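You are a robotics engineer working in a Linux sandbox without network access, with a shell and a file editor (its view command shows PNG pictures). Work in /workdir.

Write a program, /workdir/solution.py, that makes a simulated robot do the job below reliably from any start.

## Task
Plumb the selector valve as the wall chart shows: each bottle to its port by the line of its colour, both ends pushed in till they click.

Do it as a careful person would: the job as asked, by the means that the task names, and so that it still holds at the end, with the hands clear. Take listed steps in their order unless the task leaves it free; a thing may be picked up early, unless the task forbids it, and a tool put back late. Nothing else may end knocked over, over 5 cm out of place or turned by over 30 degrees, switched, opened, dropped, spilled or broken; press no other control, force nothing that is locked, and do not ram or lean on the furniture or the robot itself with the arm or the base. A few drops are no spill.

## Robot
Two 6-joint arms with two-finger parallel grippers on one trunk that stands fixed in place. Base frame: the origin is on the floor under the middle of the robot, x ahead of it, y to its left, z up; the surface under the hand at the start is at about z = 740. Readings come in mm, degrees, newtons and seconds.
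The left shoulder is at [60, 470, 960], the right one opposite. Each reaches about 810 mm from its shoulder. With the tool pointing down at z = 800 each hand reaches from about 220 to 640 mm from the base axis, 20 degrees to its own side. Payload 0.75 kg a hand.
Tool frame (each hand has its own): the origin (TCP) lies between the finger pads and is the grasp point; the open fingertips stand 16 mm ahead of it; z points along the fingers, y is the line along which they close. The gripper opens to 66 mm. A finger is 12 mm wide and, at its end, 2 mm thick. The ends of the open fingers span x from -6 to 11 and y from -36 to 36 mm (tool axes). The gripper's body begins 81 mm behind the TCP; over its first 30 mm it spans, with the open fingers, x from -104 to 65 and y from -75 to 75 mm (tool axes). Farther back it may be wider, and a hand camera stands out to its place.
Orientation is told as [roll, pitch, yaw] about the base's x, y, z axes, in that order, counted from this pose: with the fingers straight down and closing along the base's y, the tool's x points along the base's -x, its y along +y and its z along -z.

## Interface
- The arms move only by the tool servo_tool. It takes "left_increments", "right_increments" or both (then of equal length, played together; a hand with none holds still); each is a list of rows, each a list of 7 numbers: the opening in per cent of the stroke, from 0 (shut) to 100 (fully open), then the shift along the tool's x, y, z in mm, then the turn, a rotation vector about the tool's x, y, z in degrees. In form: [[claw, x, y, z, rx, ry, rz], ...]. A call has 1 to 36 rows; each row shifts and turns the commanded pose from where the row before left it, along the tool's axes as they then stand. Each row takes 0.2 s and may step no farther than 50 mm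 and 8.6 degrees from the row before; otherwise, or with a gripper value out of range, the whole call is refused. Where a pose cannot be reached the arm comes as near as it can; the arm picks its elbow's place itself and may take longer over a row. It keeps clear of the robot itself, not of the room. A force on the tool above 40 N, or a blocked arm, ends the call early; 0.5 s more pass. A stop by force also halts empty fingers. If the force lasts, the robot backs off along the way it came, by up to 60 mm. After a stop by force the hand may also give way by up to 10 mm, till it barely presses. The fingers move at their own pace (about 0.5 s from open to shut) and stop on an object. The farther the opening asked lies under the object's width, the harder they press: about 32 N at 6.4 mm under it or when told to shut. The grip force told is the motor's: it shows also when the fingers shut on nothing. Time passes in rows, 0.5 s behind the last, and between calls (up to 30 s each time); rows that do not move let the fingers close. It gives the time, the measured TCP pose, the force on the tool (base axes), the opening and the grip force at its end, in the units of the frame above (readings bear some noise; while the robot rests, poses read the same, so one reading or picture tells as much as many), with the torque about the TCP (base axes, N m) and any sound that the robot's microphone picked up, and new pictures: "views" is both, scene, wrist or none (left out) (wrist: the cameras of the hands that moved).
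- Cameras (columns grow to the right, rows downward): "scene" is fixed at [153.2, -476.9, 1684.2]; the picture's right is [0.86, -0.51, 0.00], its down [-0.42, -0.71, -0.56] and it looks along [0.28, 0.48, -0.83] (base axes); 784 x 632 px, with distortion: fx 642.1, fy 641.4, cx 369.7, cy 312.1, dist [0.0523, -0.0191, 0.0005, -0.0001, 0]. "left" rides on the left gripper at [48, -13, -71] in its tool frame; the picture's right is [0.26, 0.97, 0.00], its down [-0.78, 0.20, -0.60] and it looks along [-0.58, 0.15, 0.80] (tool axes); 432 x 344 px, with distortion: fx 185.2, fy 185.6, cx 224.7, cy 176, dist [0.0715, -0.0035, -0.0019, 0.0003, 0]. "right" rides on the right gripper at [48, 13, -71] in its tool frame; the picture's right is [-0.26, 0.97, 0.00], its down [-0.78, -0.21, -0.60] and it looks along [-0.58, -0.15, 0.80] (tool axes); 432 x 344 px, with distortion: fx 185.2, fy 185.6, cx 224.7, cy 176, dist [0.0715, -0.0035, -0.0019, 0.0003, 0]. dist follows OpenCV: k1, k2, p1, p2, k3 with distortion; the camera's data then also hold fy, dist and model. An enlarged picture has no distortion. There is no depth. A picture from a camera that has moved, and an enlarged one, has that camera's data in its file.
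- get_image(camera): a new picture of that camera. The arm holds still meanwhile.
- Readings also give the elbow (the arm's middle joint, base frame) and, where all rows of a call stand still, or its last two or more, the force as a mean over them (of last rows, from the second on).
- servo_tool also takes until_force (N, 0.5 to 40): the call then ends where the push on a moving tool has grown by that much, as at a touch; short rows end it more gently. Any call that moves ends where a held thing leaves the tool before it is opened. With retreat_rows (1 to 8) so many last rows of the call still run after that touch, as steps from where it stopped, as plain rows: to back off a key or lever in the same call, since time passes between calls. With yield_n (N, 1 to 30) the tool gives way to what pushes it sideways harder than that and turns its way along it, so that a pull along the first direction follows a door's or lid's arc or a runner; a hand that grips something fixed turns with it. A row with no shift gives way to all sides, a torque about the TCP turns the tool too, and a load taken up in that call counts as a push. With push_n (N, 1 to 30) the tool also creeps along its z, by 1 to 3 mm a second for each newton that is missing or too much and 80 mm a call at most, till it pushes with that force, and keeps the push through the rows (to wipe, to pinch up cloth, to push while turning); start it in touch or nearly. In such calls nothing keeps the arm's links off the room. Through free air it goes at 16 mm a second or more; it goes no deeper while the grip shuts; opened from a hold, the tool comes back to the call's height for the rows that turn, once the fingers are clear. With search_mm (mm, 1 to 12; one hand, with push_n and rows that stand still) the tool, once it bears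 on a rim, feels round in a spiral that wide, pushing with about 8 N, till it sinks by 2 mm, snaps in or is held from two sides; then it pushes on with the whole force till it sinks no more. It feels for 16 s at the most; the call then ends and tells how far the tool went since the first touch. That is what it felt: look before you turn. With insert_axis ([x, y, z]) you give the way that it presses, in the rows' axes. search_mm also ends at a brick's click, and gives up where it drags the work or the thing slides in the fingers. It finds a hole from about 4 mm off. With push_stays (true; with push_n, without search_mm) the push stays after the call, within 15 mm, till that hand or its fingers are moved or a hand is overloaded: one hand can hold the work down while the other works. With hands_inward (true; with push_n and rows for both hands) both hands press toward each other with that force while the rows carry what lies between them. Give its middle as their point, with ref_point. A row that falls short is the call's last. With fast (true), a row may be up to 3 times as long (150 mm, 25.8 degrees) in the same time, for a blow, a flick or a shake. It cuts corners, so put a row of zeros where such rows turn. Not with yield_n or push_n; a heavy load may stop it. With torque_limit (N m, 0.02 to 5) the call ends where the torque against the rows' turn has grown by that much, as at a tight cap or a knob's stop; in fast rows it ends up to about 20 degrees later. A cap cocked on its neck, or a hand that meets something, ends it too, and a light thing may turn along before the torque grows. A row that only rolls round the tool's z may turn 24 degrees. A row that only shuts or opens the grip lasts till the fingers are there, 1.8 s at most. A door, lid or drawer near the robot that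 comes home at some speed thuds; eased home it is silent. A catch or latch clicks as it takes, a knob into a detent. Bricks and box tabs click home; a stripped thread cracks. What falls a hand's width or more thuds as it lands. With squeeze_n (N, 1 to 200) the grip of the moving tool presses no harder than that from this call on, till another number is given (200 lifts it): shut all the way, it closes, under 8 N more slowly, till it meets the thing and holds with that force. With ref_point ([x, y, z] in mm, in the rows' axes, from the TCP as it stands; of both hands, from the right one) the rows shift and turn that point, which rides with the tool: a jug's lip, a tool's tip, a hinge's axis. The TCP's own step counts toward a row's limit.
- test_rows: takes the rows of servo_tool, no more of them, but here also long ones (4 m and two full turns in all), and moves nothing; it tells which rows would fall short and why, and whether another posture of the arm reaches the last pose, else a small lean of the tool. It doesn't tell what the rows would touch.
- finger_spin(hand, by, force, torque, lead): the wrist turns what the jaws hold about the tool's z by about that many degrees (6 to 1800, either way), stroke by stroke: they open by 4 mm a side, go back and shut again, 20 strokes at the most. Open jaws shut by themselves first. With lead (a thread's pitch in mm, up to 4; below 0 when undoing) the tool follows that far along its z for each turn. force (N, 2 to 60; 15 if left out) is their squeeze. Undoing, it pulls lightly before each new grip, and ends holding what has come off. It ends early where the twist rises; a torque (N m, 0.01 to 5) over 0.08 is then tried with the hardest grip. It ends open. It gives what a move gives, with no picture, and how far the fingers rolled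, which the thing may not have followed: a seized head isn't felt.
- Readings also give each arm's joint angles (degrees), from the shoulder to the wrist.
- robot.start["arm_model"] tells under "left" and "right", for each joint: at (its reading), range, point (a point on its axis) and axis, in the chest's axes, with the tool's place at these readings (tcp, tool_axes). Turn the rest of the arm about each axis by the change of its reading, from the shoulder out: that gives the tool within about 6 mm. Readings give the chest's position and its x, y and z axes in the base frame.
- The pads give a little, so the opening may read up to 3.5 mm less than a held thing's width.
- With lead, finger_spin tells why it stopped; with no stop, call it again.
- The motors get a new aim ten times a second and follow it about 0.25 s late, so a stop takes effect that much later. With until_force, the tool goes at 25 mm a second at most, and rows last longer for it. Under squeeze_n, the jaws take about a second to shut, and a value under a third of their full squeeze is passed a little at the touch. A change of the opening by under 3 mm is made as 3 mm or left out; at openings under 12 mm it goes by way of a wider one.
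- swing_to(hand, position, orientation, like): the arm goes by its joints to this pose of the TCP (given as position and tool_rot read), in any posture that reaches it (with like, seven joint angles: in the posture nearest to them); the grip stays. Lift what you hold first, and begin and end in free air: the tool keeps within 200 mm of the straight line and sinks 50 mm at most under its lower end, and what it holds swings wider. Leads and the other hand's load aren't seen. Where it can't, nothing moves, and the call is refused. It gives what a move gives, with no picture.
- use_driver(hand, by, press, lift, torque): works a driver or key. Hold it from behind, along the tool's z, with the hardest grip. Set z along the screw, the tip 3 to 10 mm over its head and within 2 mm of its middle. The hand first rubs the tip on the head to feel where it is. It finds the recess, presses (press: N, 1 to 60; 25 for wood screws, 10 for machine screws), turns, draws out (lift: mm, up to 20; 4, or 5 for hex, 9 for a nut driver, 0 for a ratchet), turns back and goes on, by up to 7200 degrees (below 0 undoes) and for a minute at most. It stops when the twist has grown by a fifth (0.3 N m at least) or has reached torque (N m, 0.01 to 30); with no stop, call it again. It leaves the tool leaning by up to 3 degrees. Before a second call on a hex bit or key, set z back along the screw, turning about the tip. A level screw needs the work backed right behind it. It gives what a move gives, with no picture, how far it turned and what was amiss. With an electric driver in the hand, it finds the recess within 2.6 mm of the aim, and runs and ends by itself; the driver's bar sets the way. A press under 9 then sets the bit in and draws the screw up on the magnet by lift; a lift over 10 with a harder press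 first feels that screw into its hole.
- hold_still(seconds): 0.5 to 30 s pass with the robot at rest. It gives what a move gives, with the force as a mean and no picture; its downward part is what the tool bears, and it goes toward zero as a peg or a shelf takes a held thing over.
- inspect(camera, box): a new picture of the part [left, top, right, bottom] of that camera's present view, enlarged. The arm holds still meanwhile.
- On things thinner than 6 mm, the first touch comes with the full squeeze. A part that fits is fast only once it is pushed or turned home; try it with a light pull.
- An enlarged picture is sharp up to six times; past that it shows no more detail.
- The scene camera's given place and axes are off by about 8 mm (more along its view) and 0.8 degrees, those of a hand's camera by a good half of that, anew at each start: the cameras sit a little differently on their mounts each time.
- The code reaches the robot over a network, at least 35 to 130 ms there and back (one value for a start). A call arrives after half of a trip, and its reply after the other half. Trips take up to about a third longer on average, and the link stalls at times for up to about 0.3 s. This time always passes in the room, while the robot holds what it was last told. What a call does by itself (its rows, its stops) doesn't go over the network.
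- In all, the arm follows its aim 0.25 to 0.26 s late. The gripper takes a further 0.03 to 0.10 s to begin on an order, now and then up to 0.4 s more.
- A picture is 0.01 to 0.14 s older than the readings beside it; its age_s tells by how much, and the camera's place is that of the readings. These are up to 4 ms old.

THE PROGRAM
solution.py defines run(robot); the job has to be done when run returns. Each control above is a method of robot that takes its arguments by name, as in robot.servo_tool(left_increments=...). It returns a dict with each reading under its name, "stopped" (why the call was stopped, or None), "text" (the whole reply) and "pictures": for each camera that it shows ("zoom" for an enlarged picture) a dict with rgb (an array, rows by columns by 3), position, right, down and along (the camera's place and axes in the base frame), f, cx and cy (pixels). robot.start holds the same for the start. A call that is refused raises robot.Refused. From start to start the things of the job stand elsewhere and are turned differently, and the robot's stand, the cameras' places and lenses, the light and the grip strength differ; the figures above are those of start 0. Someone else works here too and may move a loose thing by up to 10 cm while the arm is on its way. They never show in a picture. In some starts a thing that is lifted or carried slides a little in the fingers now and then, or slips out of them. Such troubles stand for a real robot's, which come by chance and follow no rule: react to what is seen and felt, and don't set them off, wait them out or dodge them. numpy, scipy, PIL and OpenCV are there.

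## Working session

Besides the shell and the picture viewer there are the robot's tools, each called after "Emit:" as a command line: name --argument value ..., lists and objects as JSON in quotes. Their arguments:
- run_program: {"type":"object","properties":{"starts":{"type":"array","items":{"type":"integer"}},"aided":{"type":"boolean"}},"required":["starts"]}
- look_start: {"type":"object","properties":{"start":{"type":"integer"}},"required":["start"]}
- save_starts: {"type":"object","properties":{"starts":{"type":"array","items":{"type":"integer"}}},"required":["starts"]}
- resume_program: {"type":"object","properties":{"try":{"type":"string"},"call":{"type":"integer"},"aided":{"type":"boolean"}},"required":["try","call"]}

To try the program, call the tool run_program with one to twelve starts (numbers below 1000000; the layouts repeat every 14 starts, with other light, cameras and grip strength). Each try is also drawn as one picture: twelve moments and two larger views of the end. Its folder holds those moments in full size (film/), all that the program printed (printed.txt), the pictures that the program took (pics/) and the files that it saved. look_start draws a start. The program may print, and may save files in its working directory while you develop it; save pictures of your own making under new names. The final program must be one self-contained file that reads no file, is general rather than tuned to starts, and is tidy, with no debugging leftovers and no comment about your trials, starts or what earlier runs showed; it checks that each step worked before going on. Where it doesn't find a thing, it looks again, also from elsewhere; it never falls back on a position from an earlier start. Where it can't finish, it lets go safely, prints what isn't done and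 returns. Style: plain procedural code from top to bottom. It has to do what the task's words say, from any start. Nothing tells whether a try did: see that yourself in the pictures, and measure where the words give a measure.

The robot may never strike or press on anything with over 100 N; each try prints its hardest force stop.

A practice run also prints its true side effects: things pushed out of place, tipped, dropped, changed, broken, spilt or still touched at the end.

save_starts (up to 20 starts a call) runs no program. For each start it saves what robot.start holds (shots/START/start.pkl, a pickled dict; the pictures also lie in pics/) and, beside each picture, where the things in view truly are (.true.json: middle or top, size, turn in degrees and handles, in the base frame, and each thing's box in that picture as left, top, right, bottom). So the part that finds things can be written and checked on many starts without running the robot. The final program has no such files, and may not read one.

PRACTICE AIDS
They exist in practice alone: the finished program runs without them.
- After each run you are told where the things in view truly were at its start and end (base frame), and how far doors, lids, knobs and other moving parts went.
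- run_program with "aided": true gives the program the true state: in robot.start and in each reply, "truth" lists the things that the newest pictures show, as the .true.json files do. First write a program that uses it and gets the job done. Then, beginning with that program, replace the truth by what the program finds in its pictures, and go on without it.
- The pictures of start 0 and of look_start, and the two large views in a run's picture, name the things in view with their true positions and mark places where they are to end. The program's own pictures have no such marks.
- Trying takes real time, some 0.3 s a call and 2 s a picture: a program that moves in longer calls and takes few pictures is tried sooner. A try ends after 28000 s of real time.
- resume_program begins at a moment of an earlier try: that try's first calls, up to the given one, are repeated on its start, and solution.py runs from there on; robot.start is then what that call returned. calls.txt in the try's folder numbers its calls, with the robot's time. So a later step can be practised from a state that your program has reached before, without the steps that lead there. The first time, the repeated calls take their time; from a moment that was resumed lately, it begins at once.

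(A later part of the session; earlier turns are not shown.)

View /workdir/view/m.png

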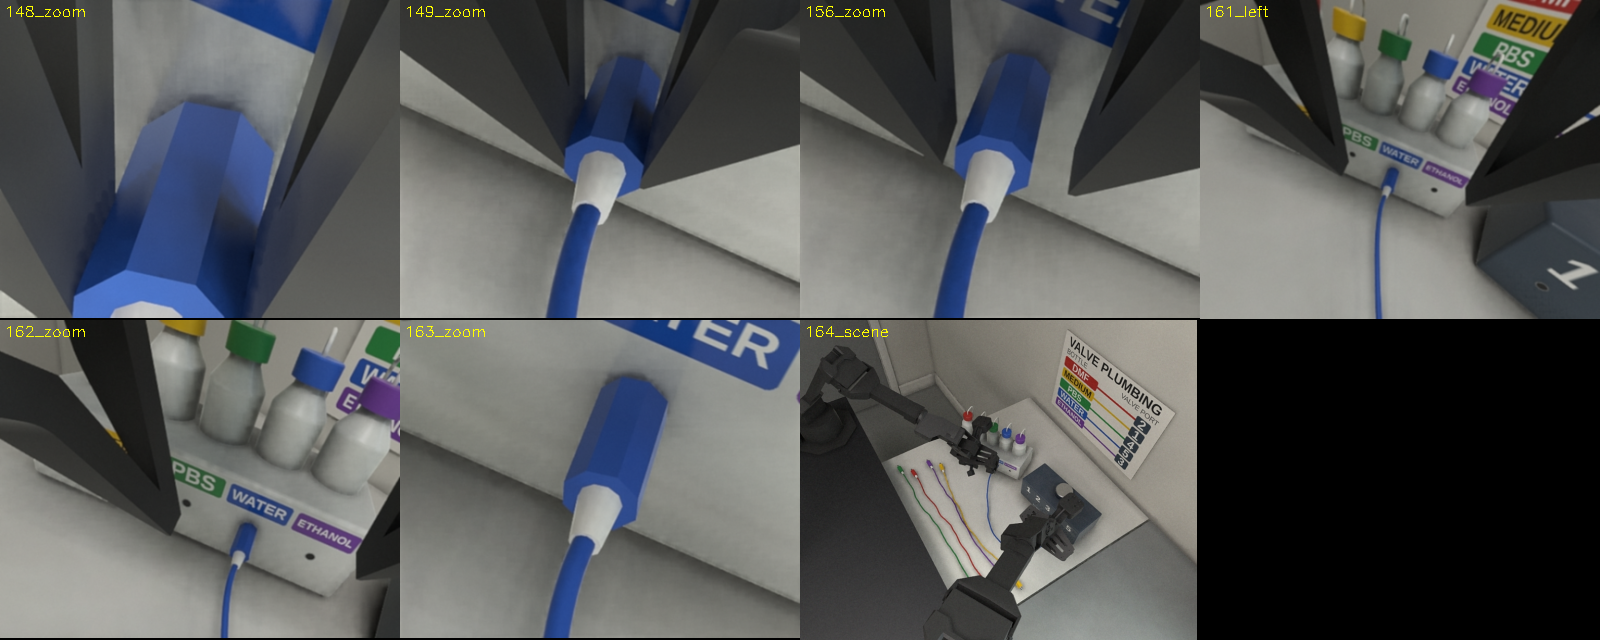

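```bash
cd /workdir && ls && wc -l src/*.py *.py && cat src/a_base.py src/b_see.py
```

```text
__pycache__
ba.pkl
dev.py
exp.py
geo.py
lib.py
mont.py
obs.pkl
old
pics
runs
shots
solution.py
src
start0
u1.py
u2.py
u3.py
view
  173 src/a_base.py
  214 src/b_see.py
  189 src/c_face.py
  182 src/d_move.py
   67 src/e_survey.py
   54 src/f_job.py
   55 dev.py
   13 exp.py
   36 geo.py
   38 lib.py
   24 mont.py
   30 solution.py
   19 u1.py
   12 u2.py
   28 u3.py
 1134 total
"""Plumb the selector valve as the wall chart shows.

Units are mm, degrees and newtons.  A pose is a pair (position, axes); the axes are the columns of a matrix.
"""
from itertools import permutations, product
from types import SimpleNamespace

import cv2
import numpy as np
from scipy.optimize import least_squares, linear_sum_assignment
from scipy.spatial.transform import Rotation

HANDS = ("left", "right")
SIDE = {"left": 1.0, "right": -1.0}
UP = np.array([0.0, 0.0, 1.0])
TOOL_DOWN = np.diag([-1.0, 1.0, -1.0])
TABLE = 740.0
STROKE = 66.0
TIP = np.array([9.0, 0.0, 15.5])        # tool frame: midway between the fingertip corners that face the camera
JOINTS = [0, 1, 3, 4, 5, 6]
PLAY = np.array([[-0.12, -1.8, -0.7, -0.18, -0.1, -0.15],      # how far friction and weight let each joint trail its command,
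                 [0.2, -0.25, 0.05, 0.12, 0.28, 0.18]])        # turning down and turning up
ERROR_SPREAD = np.array([1.0, 1.5, 1.5, 2.5, 2.5, 2.5, 0.7, 0.7, 0.7])      # joint readings, and the camera's turn

# Points on the outside of a gripper that is a little open, in its tool frame.
HULL = np.concatenate([np.linspace((a[0], side * a[1], a[2]), (b[0], side * b[1], b[2]), 5) for side in (-1, 1) for a, b in (
    ((-6, 16, 16), (-28, 36, -55)), ((11, 16, 16), (28, 36, -55)), ((-22, 0, -78), (-22, 75, -78)), ((22, 0, -78), (22, 75, -78)),
    ((-22, 75, -106), (22, 75, -106)), ((-48, 22, -96), (-85, 22, -96)), ((-106, 22, -124), (-106, 22, -143)),
    ((72, 0, -74), (72, 35, -74)), ((-35, 35, -140), (-35, 35, -200)))])

HUES = {"red": 0.0, "yellow": 44.0, "green": 133.0, "blue": 222.0, "purple": 270.0}

# A plug's frame lies in the middle of its eight-sided body, with x along the pin.
PLUG_RADIUS = 6.5
PLUG_HALF = 13.0
PIN_END = 23.0
COLLAR_END = -23.0
PLUG_BOX = np.array(list(product((COLLAR_END - 6, PIN_END), (-7, 7), (-7, 7))))

# A face's frame lies in the middle of its row of sockets: x to the right, y up, z out towards the robot.
# Over each socket is a mark: a coloured label on the bottle station, a number on the valve.
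FACE_OF = {"left": "station", "right": "valve"}
SOCKET_HEIGHT = 32.0
FACES = {"station": dict(width=270.0, pitch=50.0, mark_size=(46.0, 16.0),
                         boxes=[((-135, -32, -100), (135, 39, 0)), ((-125, 39, -75), (125, 141, -26))]),
         "valve": dict(width=240.0, pitch=44.0, mark_size=(18.0, 24.5),
                       boxes=[((-120, -32, -100), (120, 53, 0)), ((-25, 53, -75), (25, 82, -25))])}
MARK_PLACE = {**{colour: (0.0, 24.0) for colour in HUES},
              1: (-0.1, 27.2), 2: (-0.1, 28.0), 3: (0.7, 28.5), 4: (0.8, 28.2), 5: (-0.2, 29.0)}
DIGITS = """
..###... .+####.. ..####.. ....##+. .######.
.####... .######. .######. ...####. .######.
.+.##... .#+..##. .##..##+ ..+####. .##.....
...##... .....##. .....##. ..##+##. .##+#+..
...##... ....##+. ...###+. .##.+##. .######.
...##... ...###.. ...####. +#+.+##. .#+..##+
...##... ..##+... .....##+ ######## .....+#+
...##... .##+.... +##..+#+ ######## +#+..##+
.++####. +######. .######. ....+##. .######.
+######+ .######+ ..####+. .....#+. ..####..
"""
GLYPHS = np.array([[[".+#".index(c) / 2 for c in word] for word in row.split()]
                   for row in DIGITS.strip().splitlines()], np.float32).transpose(1, 0, 2)


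class Trouble(Exception):
    """A step did not work."""


# ---------------------------------------------------------------- geometry

def turn(vector):
    return Rotation.from_rotvec(vector, degrees=True).as_matrix()


def turn_vector(matrix):
    return Rotation.from_matrix(matrix).as_rotvec(degrees=True)


def unit(vector):
    return vector / np.linalg.norm(vector)


def heading(vector):
    return np.degrees(np.arctan2(vector[1], vector[0]))


def swing(start, end):
    """The shortest turn that takes one direction into another."""
    axis = np.cross(unit(start), unit(end))
    return turn(axis / max(np.linalg.norm(axis), 1e-9) * np.degrees(np.arctan2(np.linalg.norm(axis), unit(start) @ unit(end))))


def tool_axes(yaw, tilt, lean=0.0):
    """Fingers tilted forward along a heading, the hand leaning sideways about that heading."""
    return turn([0, 0, yaw]) @ turn([lean, 0, 0]) @ turn([0, -tilt, 0]) @ TOOL_DOWN


def chain(outer, inner):
    return outer[0] + outer[1] @ inner[0], outer[1] @ inner[1]


def inverse(pose):
    return -pose[1].T @ pose[0], pose[1].T


def placed(pose, points):
    return pose[0] + np.asarray(points, float) @ pose[1].T


# ---------------------------------------------------------------- arm model

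def forward(arm, angles):
    """The tool's pose at these joint angles, its Jacobian and the joints' places."""
    shift, axes, lines = np.zeros(3), np.eye(3), []
    for point, axis, change in zip(arm.points, arm.axes, angles - arm.rest):
        lines.append((shift + axes @ point, axes @ axis))
        step = cv2.Rodrigues(axis * np.radians(change))[0]
        shift, axes = shift + axes @ (point - step @ point), axes @ step
    pose = chain((shift, axes), arm.rest_pose)
    points, directions = np.array(lines).transpose(1, 0, 2)
    return pose, np.hstack([np.radians(np.cross(directions, pose[0] - points)), directions]).T, points


def solve(arm, pose, seed):
    """Joint angles near the seed that give the pose, or None."""
    angles = np.array(seed, float)
    for _ in range(40):
        at, jacobian, _ = forward(arm, angles)
        miss = np.r_[pose[0] - at[0], turn_vector(pose[1] @ at[1].T)]
        if np.abs(miss).max() < 0.005:
            return angles
        step = np.linalg.lstsq(jacobian, miss, rcond=1e-6)[0]
        angles += step * min(1.0, 15.0 / max(np.abs(step).max(), 1e-9))
    return None


def new_arm(start, hand):
    """An arm's model and state.  errors holds what its joint readings lack and how its camera is turned."""
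    model = start["arm_model"][hand]
    chest = np.array(start["chest position"])
    arm = SimpleNamespace(
        hand=hand, points=np.array(model["point"])[JOINTS] + chest,
        axes=np.array([unit(np.array(model["axis"][j])) for j in JOINTS]),
        rest=np.array(model["at"])[JOINTS], limits=np.array(model["range"])[JOINTS],
        rest_pose=(np.array(model["tcp"]) + chest, Rotation.from_matrix(np.array(model["tool_axes"]).T).as_matrix()),
        errors=np.zeros(9), camera_shift=np.zeros(3), play=PLAY.copy(), claw=100.0, held=None, sightings=[])
    take_reading(arm, start)
    arm.aim = forward(arm, arm.angles)[0]
    arm.mount = chain(inverse(arm.aim), camera_pose(start["pictures"][hand]))
    return arm


def take_reading(arm, reply):
    """Note an arm's readings.  The joint angles are worked out from the tool's pose, which is told more finely."""
    hand = arm.hand
    axes = Rotation.from_euler("xyz", reply[hand + "_tool_rot"], degrees=True).as_matrix() @ TOOL_DOWN
    rough = np.array(reply[hand + "_joint angles"])[JOINTS]
    fine = solve(arm, (np.array(reply[hand + "_position"]), axes), rough)
    arm.angles = rough if fine is None else fine
    arm.gap = reply[hand + "_finger_gap"]
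    arm.force = np.array(reply[hand + "_contact_force"])


def tool_pose(arm):
    return forward(arm, arm.angles + arm.errors[:6])[0]


def eye_pose(arm, angles, errors):
    """The pose of a hand's camera.  Its turn is counted about the fingertips, whose place in its view is known."""
    twist = turn(errors[6:])
    mount = TIP + twist @ (arm.mount[0] + arm.camera_shift - TIP), twist @ arm.mount[1]
    return chain(forward(arm, angles + errors[:6])[0], mount)

# ---------------------------------------------------------------- pictures

def camera_pose(picture):
    axes = np.array([picture["right"], picture["down"], picture["along"]], float).T
    return np.array(picture["position"], float), Rotation.from_matrix(axes).as_matrix()


def white_point(picture):
    """The colour cast of a camera, from the bright and nearly grey parts of a picture."""
    pixels = picture["rgb"].reshape(-1, 3).astype(np.float32)
    top = pixels.max(1)
    grey = (top - pixels.min(1) < 0.3 * top) & (top >= np.percentile(top, 60)) & (top < 250)
    if grey.sum() < 200:
        return np.ones(3, np.float32)
    return np.median(pixels[grey] / pixels[grey].mean(1, keepdims=True), axis=0)


def make_view(cell, camera, picture):
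    """A colour-balanced picture with its lens and the best known pose of its camera."""
    view = SimpleNamespace(image=picture["rgb"].astype(np.float32) / cell.white[camera], pose=camera_pose(picture),
                           focal=np.array([picture["f"], picture.get("fy", picture["f"])]),
                           centre=np.array([picture["cx"], picture["cy"]]),
                           dist=np.array(picture.get("dist", np.zeros(5)), float))
    if camera in HANDS:
        arm = cell.arms[camera]
        angles = solve(arm, chain(view.pose, inverse(arm.mount)), arm.angles)
        view.angles = arm.angles if angles is None else angles
        view.tool = forward(arm, view.angles + arm.errors[:6])[0]
        view.pose = eye_pose(arm, view.angles, arm.errors)
    return view


def project(view, points):
    local = (np.asarray(points, float) - view.pose[0]) @ view.pose[1]
    x, y = np.moveaxis(local[..., :2] / np.maximum(local[..., 2:], 1.0), -1, 0)
    k1, k2, p1, p2, k3 = view.dist
    r2 = np.minimum(x * x + y * y, 4.0)
    radial = 1 + r2 * (k1 + r2 * (k2 + r2 * k3))
    bent = np.stack([x * radial + 2 * p1 * x * y + p2 * (r2 + 2 * x * x),
                     y * radial + p1 * (r2 + 2 * y * y) + 2 * p2 * x * y], -1)
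    return bent * view.focal + view.centre


def rays(view, pixels):
    plain = (np.asarray(pixels, float).reshape(-1, 1, 2) - view.centre) / view.focal
    flat = cv2.undistortPoints(plain, np.eye(3), view.dist).reshape(-1, 2)
    return np.c_[flat, np.ones(len(flat))] @ view.pose[1].T


def pixels_per_mm(view, point):
    return view.focal[0] / max((point - view.pose[0]) @ view.pose[1][:, 2], 20.0)


def flatten(view, frame, x_range, y_range, scale):
    """The picture as it lies on the x-y plane of a frame, and each new pixel's x and y there."""
    x, y = np.meshgrid(np.arange(*x_range, 1 / scale), np.arange(*y_range[::-1], -1 / scale))
    return sample(view.image, project(view, placed(frame, np.stack([x, y, 0 * x], -1)))), np.stack([x, y], -1)


def colour_mask(image, colour, least=0.42, window=5, fade=0.5):
    """Pixels of one line colour; the mask's edge lies where the colour has faded to that share."""
    hue, saturation, value = cv2.split(cv2.cvtColor(cv2.GaussianBlur(image, (0, 0), 0.7), cv2.COLOR_RGB2HSV))
    near = np.abs((hue - HUES[colour] + 180) % 360 - 180) < (15 if colour == "blue" else 22)
    chroma = np.where(near, saturation * value, 0).astype(np.float32)
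    sure = near & (saturation > least) & (chroma > 18)
    peak = cv2.dilate(np.where(sure, chroma, 0).astype(np.float32), np.ones((window, window)))
    return ((peak > 0) & (chroma > fade * peak)).astype(np.uint8)


def disc(radius):
    size = 2 * max(1, int(round(radius))) + 1
    return cv2.getStructuringElement(cv2.MORPH_ELLIPSE, (size, size))


def sample(image, pixels):
    """The image's values at a table of pixels; zero outside it."""
    return cv2.remap(image, pixels.astype(np.float32), None, cv2.INTER_LINEAR)


def peak_offset(score, row, column):
    """Where the top of a peak lies within its pixel, as (columns, rows)."""
    if not (0 < row < score.shape[0] - 1 and 0 < column < score.shape[1] - 1):
        return np.zeros(2)
    lines = score[row, column - 1:column + 2], score[row - 1:row + 2, column]
    return np.array([0.5 * (a - c) / min(a - 2 * b + c, -1e-9) for a, b, c in lines])


# ---------------------------------------------------------------- fingertips

def fingertip_shift(view, gap):
    """How far the camera sits from where it is said to be, seen from the two fingertip corners; or None."""
    scale = 6.0
    plane = chain(view.tool, (TIP, np.eye(3)))
    x, y = np.meshgrid(np.arange(-7, 3, 1 / scale), np.arange(5, -5, -1 / scale))
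    corners = []
    for side in (-1, 1):
        image, grid = flatten(view, plane, (-19, 15), (side * gap / 2 - 16, side * gap / 2 + 16), scale)
        darkness = 1 - np.clip(image.max(2) + np.ptp(image, axis=2), 0, 0.8 * np.percentile(image.max(2), 85)) / 255
        shape = cv2.GaussianBlur(((side * y > 0) & (x < -0.4 * np.maximum(side * y - 0.5, 0))).astype(np.float32), (0, 0), 1.2)
        score = cv2.matchTemplate(darkness.astype(np.float32), shape, cv2.TM_CCOEFF_NORMED)
        row, column = np.unravel_index(score.argmax(), score.shape)
        if score[row, column] < 0.8:
            return None
        corners.append(grid[row, column] - [x[0, 0], y[0, 0]] + peak_offset(score, row, column) * [1, -1] / scale)
    apart = corners[1] - corners[0]
    if abs(apart[0]) > 2.0 or abs(apart[1] / gap - 1) > 0.15:
        return None
    camera = chain(inverse(view.tool), view.pose)[0]
    middle = TIP + np.r_[np.mean(corners, axis=0), 0]
    return TIP - camera - (middle - camera) * gap / apart[1]


# ---------------------------------------------------------------- plugs

def plug_model():
    """Points on a plug's edges as (place, direction, both normals) and on its skin as (place, normal, coloured)."""
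    ahead = np.array([1.0, 0.0, 0.0])
    edges, skin = [], []
    for angle in range(0, 360, 45):
        flat, next_flat, last, corner = (turn([angle + more, 0, 0])[:, 2] for more in (0, 45, -22.5, 22.5))
        front, back, neck, tail = [[x * ahead + radius * side / np.cos(np.pi / 8) for side in (last, corner)] for x, radius in
                                   ((PLUG_HALF, PLUG_RADIUS), (-PLUG_HALF, PLUG_RADIUS), (-PLUG_HALF, 3.8), (COLLAR_END, 2.0))]
        cone = unit(flat - 0.18 * ahead)
        for (a, b), normals, count in ((front, (flat, ahead), 4), (back, (flat, -ahead), 4), (neck, (cone, cone), 3),
                                       (tail, (cone, cone), 2), ((front[1], back[1]), (flat, next_flat), 8)):
            edges += [[a + (b - a) * share, unit(b - a), *normals] for share in (np.arange(count) + 0.5) / count]
        skin += [[x * ahead + radius * flat, flat, np.full(3, coloured)] for x, radius, coloured in
                 ((11, 6.5, 1), (4, 6.5, 1), (-4, 6.5, 1), (-11, 6.5, 1), (-16, 3.3, 0), (-20, 2.5, 0), (-27, 2, 1))]
    return np.array(edges).transpose(1, 0, 2), np.array(skin).transpose(1, 0, 2)


PLUG_EDGES, PLUG_SKIN = plug_model()


def tint(image, colour):
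    """How surely each pixel shows a line's colour, from 0 to 1."""
    hue, saturation, value = cv2.split(cv2.cvtColor(cv2.GaussianBlur(image, (0, 0), 0.7), cv2.COLOR_RGB2HSV))
    off = np.abs((hue - HUES[colour] + 180) % 360 - 180)
    return np.clip((25 - off) / 10, 0, 1) * np.clip((saturation * value / (value + 10) - 0.12) / 0.2, 0, 1)


def fit_plug(view, colour, guess, spread, seed=0):
    """Fit a plug's edges and colours to a view by narrowing down a cloud of poses.

    spread tells how far the guess may be off: along the line of sight, then along and about the plug's axes.
    Gives the pose and how well it fits, from 0 to 2.
    """
    random = np.random.default_rng(seed)
    (edges, directions, normals, next_normals), (skin, skin_normals, coloured) = PLUG_EDGES, PLUG_SKIN
    brightness, colouring = np.sqrt(view.image + 4), tint(view.image, colour)
    sight = np.r_[unit((guess[0] - view.pose[0]) @ guess[1]), 0, 0, 0] * spread[0]
    mean, cloud = np.zeros(6), np.diag(np.square(spread[1:])) + np.outer(sight, sight)
    weights = np.linalg.inv(cloud)
    for count, blur in zip([900] + [300] * 13, np.geomspace(1.0, 0.1, 14)):
        blur = max(blur * pixels_per_mm(view, guess[0]), 0.8)
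        smooth = cv2.GaussianBlur(brightness, (0, 0), blur)
        pose = chain(guess, (mean[:3], turn(mean[3:])))
        eye = (view.pose[0] - pose[0]) @ pose[1]
        seen = np.maximum(((eye - edges) * normals).sum(1), ((eye - edges) * next_normals).sum(1)) > 0.05 * np.linalg.norm(eye)
        lit = ((eye - skin) * skin_normals).sum(1) > 0.3 * np.hypot(*eye[1:])
        if not lit.any():
            return guess, 0.0
        run = project(view, placed(pose, edges[seen] + 0.1 * directions[seen])) - project(view, placed(pose, edges[seen]))
        run = (run / (np.linalg.norm(run, axis=1, keepdims=True) + 1e-9)).astype(np.float32)
        trials = np.r_[[mean], random.multivariate_normal(mean, cloud, count)]
        points = trials[:, None, :3] + np.r_[edges[seen], skin[lit]] @ turn(trials[:, 3:]).transpose(0, 2, 1)
        on_edges, on_skin = np.split(project(view, placed(guess, points)), [seen.sum()], axis=1)
        x, y = (sample(cv2.Sobel(smooth, cv2.CV_32F, dx, 1 - dx), on_edges) * blur / 8 for dx in (1, 0))
        across, along = (np.linalg.norm(slope, axis=-1) for slope in (x * run[:, 1:] - y * run[:, :1], x * run[:, :1] + y * run[:, 1:]))
        sharp = np.maximum(across - along, 0)
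        shade = sample(cv2.GaussianBlur(colouring, (0, 0), blur), on_skin)
        quality = (sharp / (sharp + 0.15)).mean(1) + 1 - np.abs(shade - coloured[lit, 0]).mean(1)
        best = trials[np.argsort(0.005 * (trials @ weights * trials).sum(1) - quality)[:25]]
        step = best.mean(0) - mean
        mean, cloud = mean + step, 0.25 * cloud + 0.75 * (np.cov(best.T) + 0.5 * np.outer(step, step))
    return chain(guess, (mean[:3], turn(mean[3:]))), quality[0]


def best_fit(view, colour, guesses, spread):
    """The best of several fits, fitted once more from where it ended."""
    fits = [fit_plug(view, colour, guess, spread, seed) for seed, guess in enumerate(guesses)]
    fits.append(fit_plug(view, colour, max(fits, key=lambda fit: fit[1])[0], 0.4 * np.array(spread)))
    return max(fits, key=lambda fit: fit[1])


def plug_guesses(view, colour, level):
    """Poses at which a plug of this colour seems to lie with its middle at that height, the likeliest first."""
    colouring = tint(view.image, colour)
    mask = cv2.morphologyEx((colouring > 0.6).astype(np.uint8), cv2.MORPH_CLOSE, np.ones((2, 2)))
    if not len(rows):
        return []
    depth = (level - view.pose[0][2]) / np.minimum(rays(view, np.c_[columns, rows])[:, 2], -1e-3)
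    thickness = np.zeros(mask.shape, np.float32)
    thickness[rows, columns] = cv2.distanceTransform(mask, cv2.DIST_L2, 5)[rows, columns] * depth / view.focal[0]
    pattern = np.array([[x, y, 0.0, weight / len(xs) / len(ys)] for xs, ys, weight in (
        (range(-10, 11, 2), (-4, 0, 4), 2.0), (range(-10, 11, 4), (-12, 12), -1.0), ((-27, -30, -33), range(-3, 4), 1.5),
        ((-19, -21), (-1, 0, 1), -0.5), ((26, 29, 32), (-2, 0, 2), -0.5)) for x in xs for y in ys])
    turns = turn([[0, 0, yaw] for yaw in range(0, 360, 10)])
    guesses = []
    for row, column in np.argwhere((thickness > 4.0) & (thickness < 14) & (thickness == cv2.dilate(thickness, disc(4)))):
        ray = rays(view, [column, row])[0]
        if unit(ray)[2] > -0.25:
            continue
        spot = view.pose[0] + ray * (level - view.pose[0][2]) / ray[2]
        poses = [(spot + shift * axes[:, 0], axes) for axes in turns for shift in (-8, -4, 0, 4, 8)]
        likeness = sample(colouring, project(view, [placed(pose, pattern[:, :3]) for pose in poses])) @ pattern[:, 3]
        guesses.append((likeness.max(), poses[likeness.argmax()]))
    apart = []
    for likeness, pose in sorted(guesses, key=lambda guess: -guess[0]):
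        if likeness > 1.0 and all(np.linalg.norm(pose[0] - other[0]) > 18 for other in apart):
            apart.append(pose)
    return apart
```

```bash
cd /workdir && cat src/c_face.py src/d_move.py
```

```text
# ---------------------------------------------------------------- the faces of the station and the valve

def face_axes(yaw):
    """The axes of an upright face whose sockets lead in along this heading."""
    return turn([0, 0, yaw]) @ np.array([[0.0, 0, -1], [-1, 0, 0], [0, 1, 0]])


def socket_place(kind, index):
    return np.array([(index - 2) * FACES[kind]["pitch"], 0.0, 0.0])


def mark_place(kind, index, name):
    return socket_place(kind, index) + [*MARK_PLACE[name], 0.0]


def digit_scores(mask):
    """How much an upright blob looks like each of the digits 1 to 5."""
    left, top, width, height = cv2.boundingRect(mask)
    patch = cv2.getRectSubPix(mask.astype(np.float32), (max(int(0.8 * height), 2), height),
                              (left + (width - 1) / 2, top + (height - 1) / 2))
    small = cv2.resize(patch, (8, 10), interpolation=cv2.INTER_AREA)
    return np.array([cv2.matchTemplate(small, glyph, cv2.TM_CCOEFF_NORMED)[0, 0] for glyph in GLYPHS])


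def print_mask(image, size):
    """Light print of about this size in pixels on a dark ground; the edge lies at half its contrast."""
    grey = cv2.GaussianBlur(image.min(2), (0, 0), 0.6)
    window = np.ones((int(size) | 1,) * 2)
    ground = cv2.morphologyEx(grey, cv2.MORPH_OPEN, window)
    peak = cv2.dilate(grey - ground, window)
    return ((peak > 0.6 * ground + 12) & (grey - ground > 0.5 * peak)).astype(np.uint8)


def mark_blobs(image, kind, size):
    """Blobs that may be marks, as (name, middle, filled mask, box)."""
    if kind == "station":
        masks = {colour: cv2.morphologyEx(colour_mask(image, colour, 0.25, int(size / 2) | 3, 0.4), cv2.MORPH_CLOSE, disc(size / 3))
                 for colour in HUES}
    else:
        masks = {None: print_mask(image, size)}
    for name, mask in masks.items():
        count, labels, stats, _ = cv2.connectedComponentsWithStats(mask)
        for label in range(1, count):
            left, top, width, height, area = stats[label]
            if area < 10 or max(width, height) < 0.6 * size:
                continue
            blob = np.pad((labels[top:top + height, left:left + width] == label).astype(np.uint8), height)
            if name:
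                cv2.fillConvexPoly(blob, cv2.convexHull(cv2.findNonZero(blob)), 1)
            middle = cv2.findNonZero(blob)[:, 0].mean(0) + [left - height, top - height]
            yield name, middle, blob, (width, height)


def find_marks(image, grid, kind, scale, slack):
    """The whole marks in a flattened face, as (name, place)."""
    wide, high = FACES[kind]["mark_size"]
    marks = []
    for name, middle, blob, size in mark_blobs(image, kind, 10 * scale):
        width, height = np.array(size) / scale
        if name:
            whole = abs(width - wide) < 2 + slack * wide and abs(blob.sum() / scale ** 2 / wide / high - 1) < 0.12 + 2 * slack
        else:
            scores = digit_scores(blob)
            name = int(scores.argmax()) + 1
            whole = abs(height - high) < 1.5 + 1.5 * slack * high and abs(width - wide) < 3 + slack * high and scores.max() > 0.8 - 2 * slack
        if whole:
            marks.append((name, grid[0, 0] + middle * [1, -1] / scale))
    return marks


def find_sockets(image, grid, kind, scale):
    """Dark round holes in a flattened face, as (likeness, place), the best first."""
    reach = int(5.5 * scale)
    radius = np.hypot(*np.mgrid[-reach:reach + 1, -reach:reach + 1]) / scale
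    shades = (-1.0, -0.4) if kind == "station" else (-0.6, 1.0)
    shape = cv2.GaussianBlur(np.select([radius < 3.0, radius < 3.8], shades, 0).astype(np.float32), (0, 0), 0.45 * scale)
    grey = cv2.GaussianBlur(image.mean(2), (0, 0), 0.25 * scale)
    score = cv2.matchTemplate(grey, shape, cv2.TM_CCOEFF_NORMED) * (cv2.matchTemplate(grey, shape, cv2.TM_CCOEFF) > 3 * scale ** 2)
    tops = np.argwhere((score > (0.8 if kind == "station" else 0.6)) & (score == cv2.dilate(score, disc(3 * scale))))
    found = [(score[row, column], grid[row + reach, column + reach] + peak_offset(score, row, column) * [1, -1] / scale)
             for row, column in tops]
    return sorted(found, key=lambda socket: -socket[0])


def match_face(kind, names, marks, sockets, slack):
    """The largest set of (model place, seen place) that agree on one shift, turn and scale of a flattened face."""
    named = [(complex(*mark_place(kind, names.index(name), name)[:2]), complex(*at)) for name, at in marks if name in names]
    pairs = np.array(named + [(complex(*socket_place(kind, index)[:2]), complex(*at)) for index in range(5) for at in sockets])
    best, most = [], 0
    for (model, seen), (other_model, other_seen) in product(named, pairs):
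        if abs(other_model - model) < 20:
            continue
        factor = (other_seen - seen) / (other_model - model)
        if abs(factor - 1) > 0.05 + slack:
            continue
        off = np.abs(seen + factor * (pairs[:, 0] - model) - pairs[:, 1]) / (1.5 + slack * (10 + 0.1 * np.abs(pairs[:, 0] - model)))
        chosen = {pairs[i, 0]: i for i in np.argsort(-off) if off[i] < 1}
        if len(chosen) - off[list(chosen.values())].mean() > most:
            best, most = pairs[list(chosen.values())], len(chosen) - off[list(chosen.values())].mean()
    return [np.array([[place.real, place.imag, 0.0] for place in pair]) for pair in best]


def fit_face(view, kind, names, guess, near=False):
    """The pose of a face as this view shows it, with the points that tell it and their pixels; or None.

    names are its marks from left to right.  near says that the guess is good to a few mm, so that a few points
    will do.  Otherwise the pose may lean, as far as the camera's pose is wrong.
    """
    scale, face = 3.0, guess
    half = FACES[kind]["width"] / 2
    upright = face_axes(heading(-guess[1][:, 2]))
    for slack in (0.03, 0.0) if near else (0.2, 0.06, 0.0):
        margin = 10 + 200 * slack
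        image, grid = flatten(view, face, (-half - margin, half + margin), (-margin, 40 + margin), scale)
        sockets = [at for _, at in find_sockets(image, grid, kind, scale)[:10]]
        pairs = match_face(kind, names, find_marks(image, grid, kind, scale, slack), sockets, slack)
        if len(pairs) < (3 if near else 4):
            return None
        models, places = np.array(pairs).transpose(1, 0, 2)
        seen = project(view, placed(face, places))
        noise = max(0.15 * pixels_per_mm(view, face[0]), 0.2)
        spread = np.array([2, 2, 2, 0.3, 0.3, 0.3] if near else [100, 100, 100, 3, 3, 30])

        def moved(change):
            return guess[0] + change[:3], turn(change[3:]) @ upright

        def residuals(change):
            return np.r_[(project(view, placed(moved(change), models)) - seen).ravel() / noise, change / spread]

        fit = least_squares(residuals, least_squares(residuals, np.zeros(6)).x, loss="soft_l1")
        face = moved(fit.x)
    good = np.abs(fit.fun[:-6]).reshape(-1, 2).max(1) < 3
    on_row = good & (models[:, 1] == 0)
    enough = good.sum() >= 3 if near else good.sum() >= 5 and on_row.sum() >= 2 and np.ptp(models[good, 0]) > 80
    return (face, models[good], seen[good]) if enough else None


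def calibrate(arm, face):
    """Find the arm's errors and the face's pose that explain all its sightings of that face."""
    yaw = heading(-face[1][:, 2])
    scales = [pixels_per_mm(view, face[0]) for view, _, _ in arm.sightings]

    def moved(change):
        return face[0] + change[9:12], face_axes(yaw + change[12])

    def residuals(change):
        errors = arm.errors + change[:9]
        parts = [errors / ERROR_SPREAD]
        for (view, models, seen), scale in zip(arm.sightings, scales):
            view.pose = eye_pose(arm, view.angles, errors)
            off = (project(view, placed(moved(change), models)) - seen) / scale
            parts += [off.mean(0) / 0.6, (off - off.mean(0)).ravel() / 0.25]
        return np.concatenate(parts)

    fit = least_squares(residuals, np.zeros(13), loss="soft_l1", f_scale=2.0)
    arm.errors = arm.errors + fit.x[:9]
    return moved(fit.x), np.sqrt(np.mean(fit.fun ** 2))


def face_guesses(view, kind, names):
    """Rows of evenly spaced marks at the right height, as (names from left to right, pose), the best first."""
    blobs = [(name, middle) for name, middle, blob, size in mark_blobs(view.image, kind, 7) if max(size) < 110]
    if len(blobs) < 3:
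        return []
    pixels = np.array([middle for _, middle in blobs])
    directions = rays(view, pixels)
    pitch = FACES[kind]["pitch"]
    rise = MARK_PLACE["red" if kind == "station" else 3][1]
    drop = view.pose[0][2] - TABLE - SOCKET_HEIGHT - rise
    spots = directions / np.maximum(-directions[:, 2:], 1e-3)
    guesses = []
    for a, b in permutations(np.nonzero(directions[:, 2] < -0.15)[0], 2):
        along = spots[b] - spots[a]
        for first, last in ((0, 4), (0, 3), (1, 4), (0, 2), (2, 4))[:5 if names else 1]:
            depth = (last - first) * pitch / np.linalg.norm(along)
            if abs(depth - drop) > 20 + 0.25 * drop or abs(heading(along) + 90) > 60:
                continue
            row = view.pose[0] + depth * spots[a] + np.outer(np.arange(5) - first, unit(along) * pitch)
            apart = np.linalg.norm(project(view, row)[:, None] - pixels, axis=2) / pixels_per_mm(view, row[2])
            hits = apart.min(1) < 13
            seen = [blobs[i][0] for i in apart.argmin(1)] if kind == "station" else [1, 2, 3, 4, 5]
            if names:
                hits &= [found == name for found, name in zip(seen, names)]
            if hits.sum() >= 3 if names else hits.all() and len(set(seen)) == 5:
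                guesses.append((hits.sum() - abs(depth - drop) / 50, names or seen,
                                (row[2] - rise * UP, face_axes(heading(along) + 90))))
    return [guess[1:] for guess in sorted(guesses, key=lambda guess: -guess[0])]


# ---------------------------------------------------------------- moving

def steps_needed(start, end, step):
    return int(np.ceil(max(np.linalg.norm(end[0] - start[0]) / step,
                           np.linalg.norm(turn_vector(end[1] @ start[1].T)) / min(5.5, step / 2), 1)))


def between(start, end, count):
    """Evenly spaced poses that lead straight from one pose to another."""
    rotation = turn_vector(end[1] @ start[1].T)
    return [(start[0] + (end[0] - start[0]) * share, turn(rotation * share) @ start[1])
            for share in np.arange(1, count + 1) / count]


def drive(cell, commands, **options):
    """Send commanded poses for one or both hands as rows; gives the last reply."""
    for first in range(0, max(map(len, commands.values())), 36):
        rows = {}
        for hand, poses in commands.items():
            arm = cell.arms[hand]
            rows[hand + "_increments"] = []
            for pose in poses[first:first + 36]:
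                shift, axes = chain(inverse(arm.aim), pose)
                rows[hand + "_increments"].append([float(value) for value in (arm.claw, *shift, *turn_vector(axes))])
                arm.aim = pose[0], Rotation.from_matrix(pose[1]).as_matrix()
        reply = cell.robot.servo_tool(**rows, **options)
        for arm in cell.arms.values():
            take_reading(arm, reply)
        if reply["stopped"] or "out of reach" in reply["text"]:
            for hand in commands:
                cell.arms[hand].aim = forward(cell.arms[hand], cell.arms[hand].angles)[0]
            break
    return reply


def lag_of(arm):
    """How far each joint trails its command."""
    commanded = solve(arm, arm.aim, arm.angles)
    return np.zeros(6) if commanded is None else commanded - arm.angles


def play_at(arm, angles):
    """How far the joints trail when turning down and up; the shoulder trails the more the farther it is lowered."""
    return arm.play - np.outer([0.022, 0.0], [0, angles[1], 0, 0, 0, 0])


def commands_for(arm, poses):
    """Commands that lead the tool through these poses although each joint trails, and the joints' last steps."""
    angles, commands = arm.angles, []
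    lag = np.clip(lag_of(arm), *(play_at(arm, angles) + [[-0.6], [0.6]]))
    for pose in poses:
        wanted = solve(arm, pose, angles + arm.errors[:6])
        if wanted is None:
            raise Trouble(f"the {arm.hand} hand cannot reach {np.round(pose[0])}")
        change, angles = wanted - arm.errors[:6] - angles, wanted - arm.errors[:6]
        down, up = play_at(arm, angles)
        needed = np.where(change > 0, np.maximum(lag, up), np.minimum(lag, down))
        lag = lag + np.clip(np.abs(change) * len(poses) / [0.08, 0.12, 0.12, 0.25, 0.25, 0.4], 0, 1) ** 2 * (needed - lag)
        commands.append(forward(arm, angles + lag)[0])
    return commands, change


def move(cell, goals, step=25.0):
    """Move one or both hands straight to their goals, and learn from it how far the joints trail."""
    arms = [cell.arms[hand] for hand in goals]
    count = max(steps_needed(tool_pose(arm), goals[arm.hand], step) for arm in arms)
    plans = {arm.hand: commands_for(arm, between(tool_pose(arm), goals[arm.hand], count)) for arm in arms}
    reply = drive(cell, {hand: commands + 2 * commands[-1:] for hand, (commands, _) in plans.items()})
    if reply["stopped"]:
        raise Trouble(f"a move was stopped: {reply['stopped']}")
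    for arm in arms:
        change, surplus = plans[arm.hand][1], lag_of(arm) - play_at(arm, arm.angles)
        learnt = arm.play + 0.25 * surplus * [change < -0.15, change > 0.15]
        arm.play = np.clip(learnt, PLAY - 0.6, PLAY + 0.6)
    return reply


def swing_to(cell, hand, pose):
    """Go to a pose by the joints, after which the arm's command is known exactly."""
    arm = cell.arms[hand]
    arm.aim = commands_for(arm, [pose])[0][0]
    like = np.insert(solve(arm, arm.aim, arm.angles), 2, 0.0)
    orientation = Rotation.from_matrix(arm.aim[1] @ TOOL_DOWN).as_euler("xyz", degrees=True)
    reply = cell.robot.swing_to(hand=hand, position=arm.aim[0].tolist(), orientation=orientation.tolist(), like=like.tolist())
    for arm in cell.arms.values():
        take_reading(arm, reply)


def miss(pose, goal):
    """How far a pose is from a goal, in mm and in degrees."""
    return np.linalg.norm(goal[0] - pose[0]), np.linalg.norm(turn_vector(goal[1] @ pose[1].T))


def settle(cell, hand, goal, within, step=15.0):
    """Bring a hand to a pose, correcting by its readings."""
    for _ in range(6):
        distance, angle = miss(tool_pose(cell.arms[hand]), goal)
        if distance < within and angle < 0.5 + 0.5 * within:
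            return
        move(cell, {hand: goal}, step)


def set_claw(cell, hand, claw):
    arm = cell.arms[hand]
    arm.claw = claw
    return drive(cell, {hand: [arm.aim] * 4})


def clearance(cell, points):
    """How far the nearest of these points is from the station and the valve."""
    least = np.inf
    for hand, face in cell.faces.items():
        local = placed(inverse(face), points)
        for low, high in FACES[FACE_OF[hand]]["boxes"]:
            beyond = np.maximum(low - local, local - high)
            least = min(least, (np.linalg.norm(np.maximum(beyond, 0), axis=1) + np.minimum(beyond.max(1), 0)).min())
    return least


def freedom(arm, pose):
    """How many degrees the joints keep from their limits at a pose; below zero where it is out of reach."""
    angles = solve(arm, pose, [45, 35, 80, 0, 60, 45 + SIDE[arm.hand] * heading(-pose[1][:, 0])])
    if angles is None:
        return -90.0
    angles = angles - arm.errors[:6]
    return min((angles - arm.limits[:, 0]).min(), (arm.limits[:, 1] - angles).min(), angles[2] - 15, angles[4] - 10)


def ease(cell, hand, pose):
    """The lesser of a pose's clearance in mm and its joints' freedom in degrees."""
    return min(clearance(cell, placed(pose, HULL)), freedom(cell.arms[hand], pose))


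def route(cell, hand, goal):
    """Poses by which a hand gets to a goal clear of the station and the valve."""
    start = tool_pose(cell.arms[hand])
    needed = min(20.0, *(clearance(cell, placed(pose, HULL)) - 2 for pose in (start, goal)))
    for back in (0, 30, 60, 100):
        away = np.array([-back, 0.0, 0.5 * back])
        stops = [(start[0] + away, start[1]), (goal[0] + away, goal[1]), goal] if back else [goal]
        poses = [pose for a, b in zip([start] + stops, stops) for pose in between(a, b, steps_needed(a, b, 20))]
        if all(clearance(cell, placed(pose, HULL)) > needed and freedom(cell.arms[hand], pose) > 0 for pose in poses):
            return stops
    raise Trouble(f"the {hand} hand has no clear way to {np.round(goal[0])}")


def travel(cell, hand, goal):
    for pose in route(cell, hand, goal):
        move(cell, {hand: pose})


# ---------------------------------------------------------------- looking

def snap(cell, camera):
    return make_view(cell, camera, cell.robot.get_image(camera=camera)["pictures"][camera])


def zoom(cell, camera, points, margin=8.0):
    """An enlarged view of these points, with so many mm round them."""
    whole = SimpleNamespace(**vars(cell.lenses[camera]))
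    if camera in HANDS:
        arm = cell.arms[camera]
        whole.pose = eye_pose(arm, arm.angles, arm.errors)
    pixels = project(whole, points)
    size = np.array(whole.image.shape[1::-1], float)
    pad = margin * pixels_per_mm(whole, np.mean(points, axis=0))
    low, high = np.clip(pixels.min(0) - pad, 0, size), np.clip(pixels.max(0) + pad, 0, size)
    half = size / 2 * np.clip(((high - low) / size).max(), 1 / 6, 1)
    middle = np.clip((low + high) / 2, half, size - half)
    box = [int(round(value)) for value in (*(middle - half), *(middle + half))]
    return make_view(cell, camera, cell.robot.inspect(camera=camera, box=box)["pictures"]["zoom"])


def new_cell(robot):
    """All that is known of the robot and its work."""
    pictures = robot.start["pictures"]
    cell = SimpleNamespace(robot=robot, arms={hand: new_arm(robot.start, hand) for hand in HANDS},
                           white={camera: white_point(picture) for camera, picture in pictures.items()},
                           faces={}, names={})
    cell.lenses = {camera: make_view(cell, camera, picture) for camera, picture in pictures.items()}
    return cell
```

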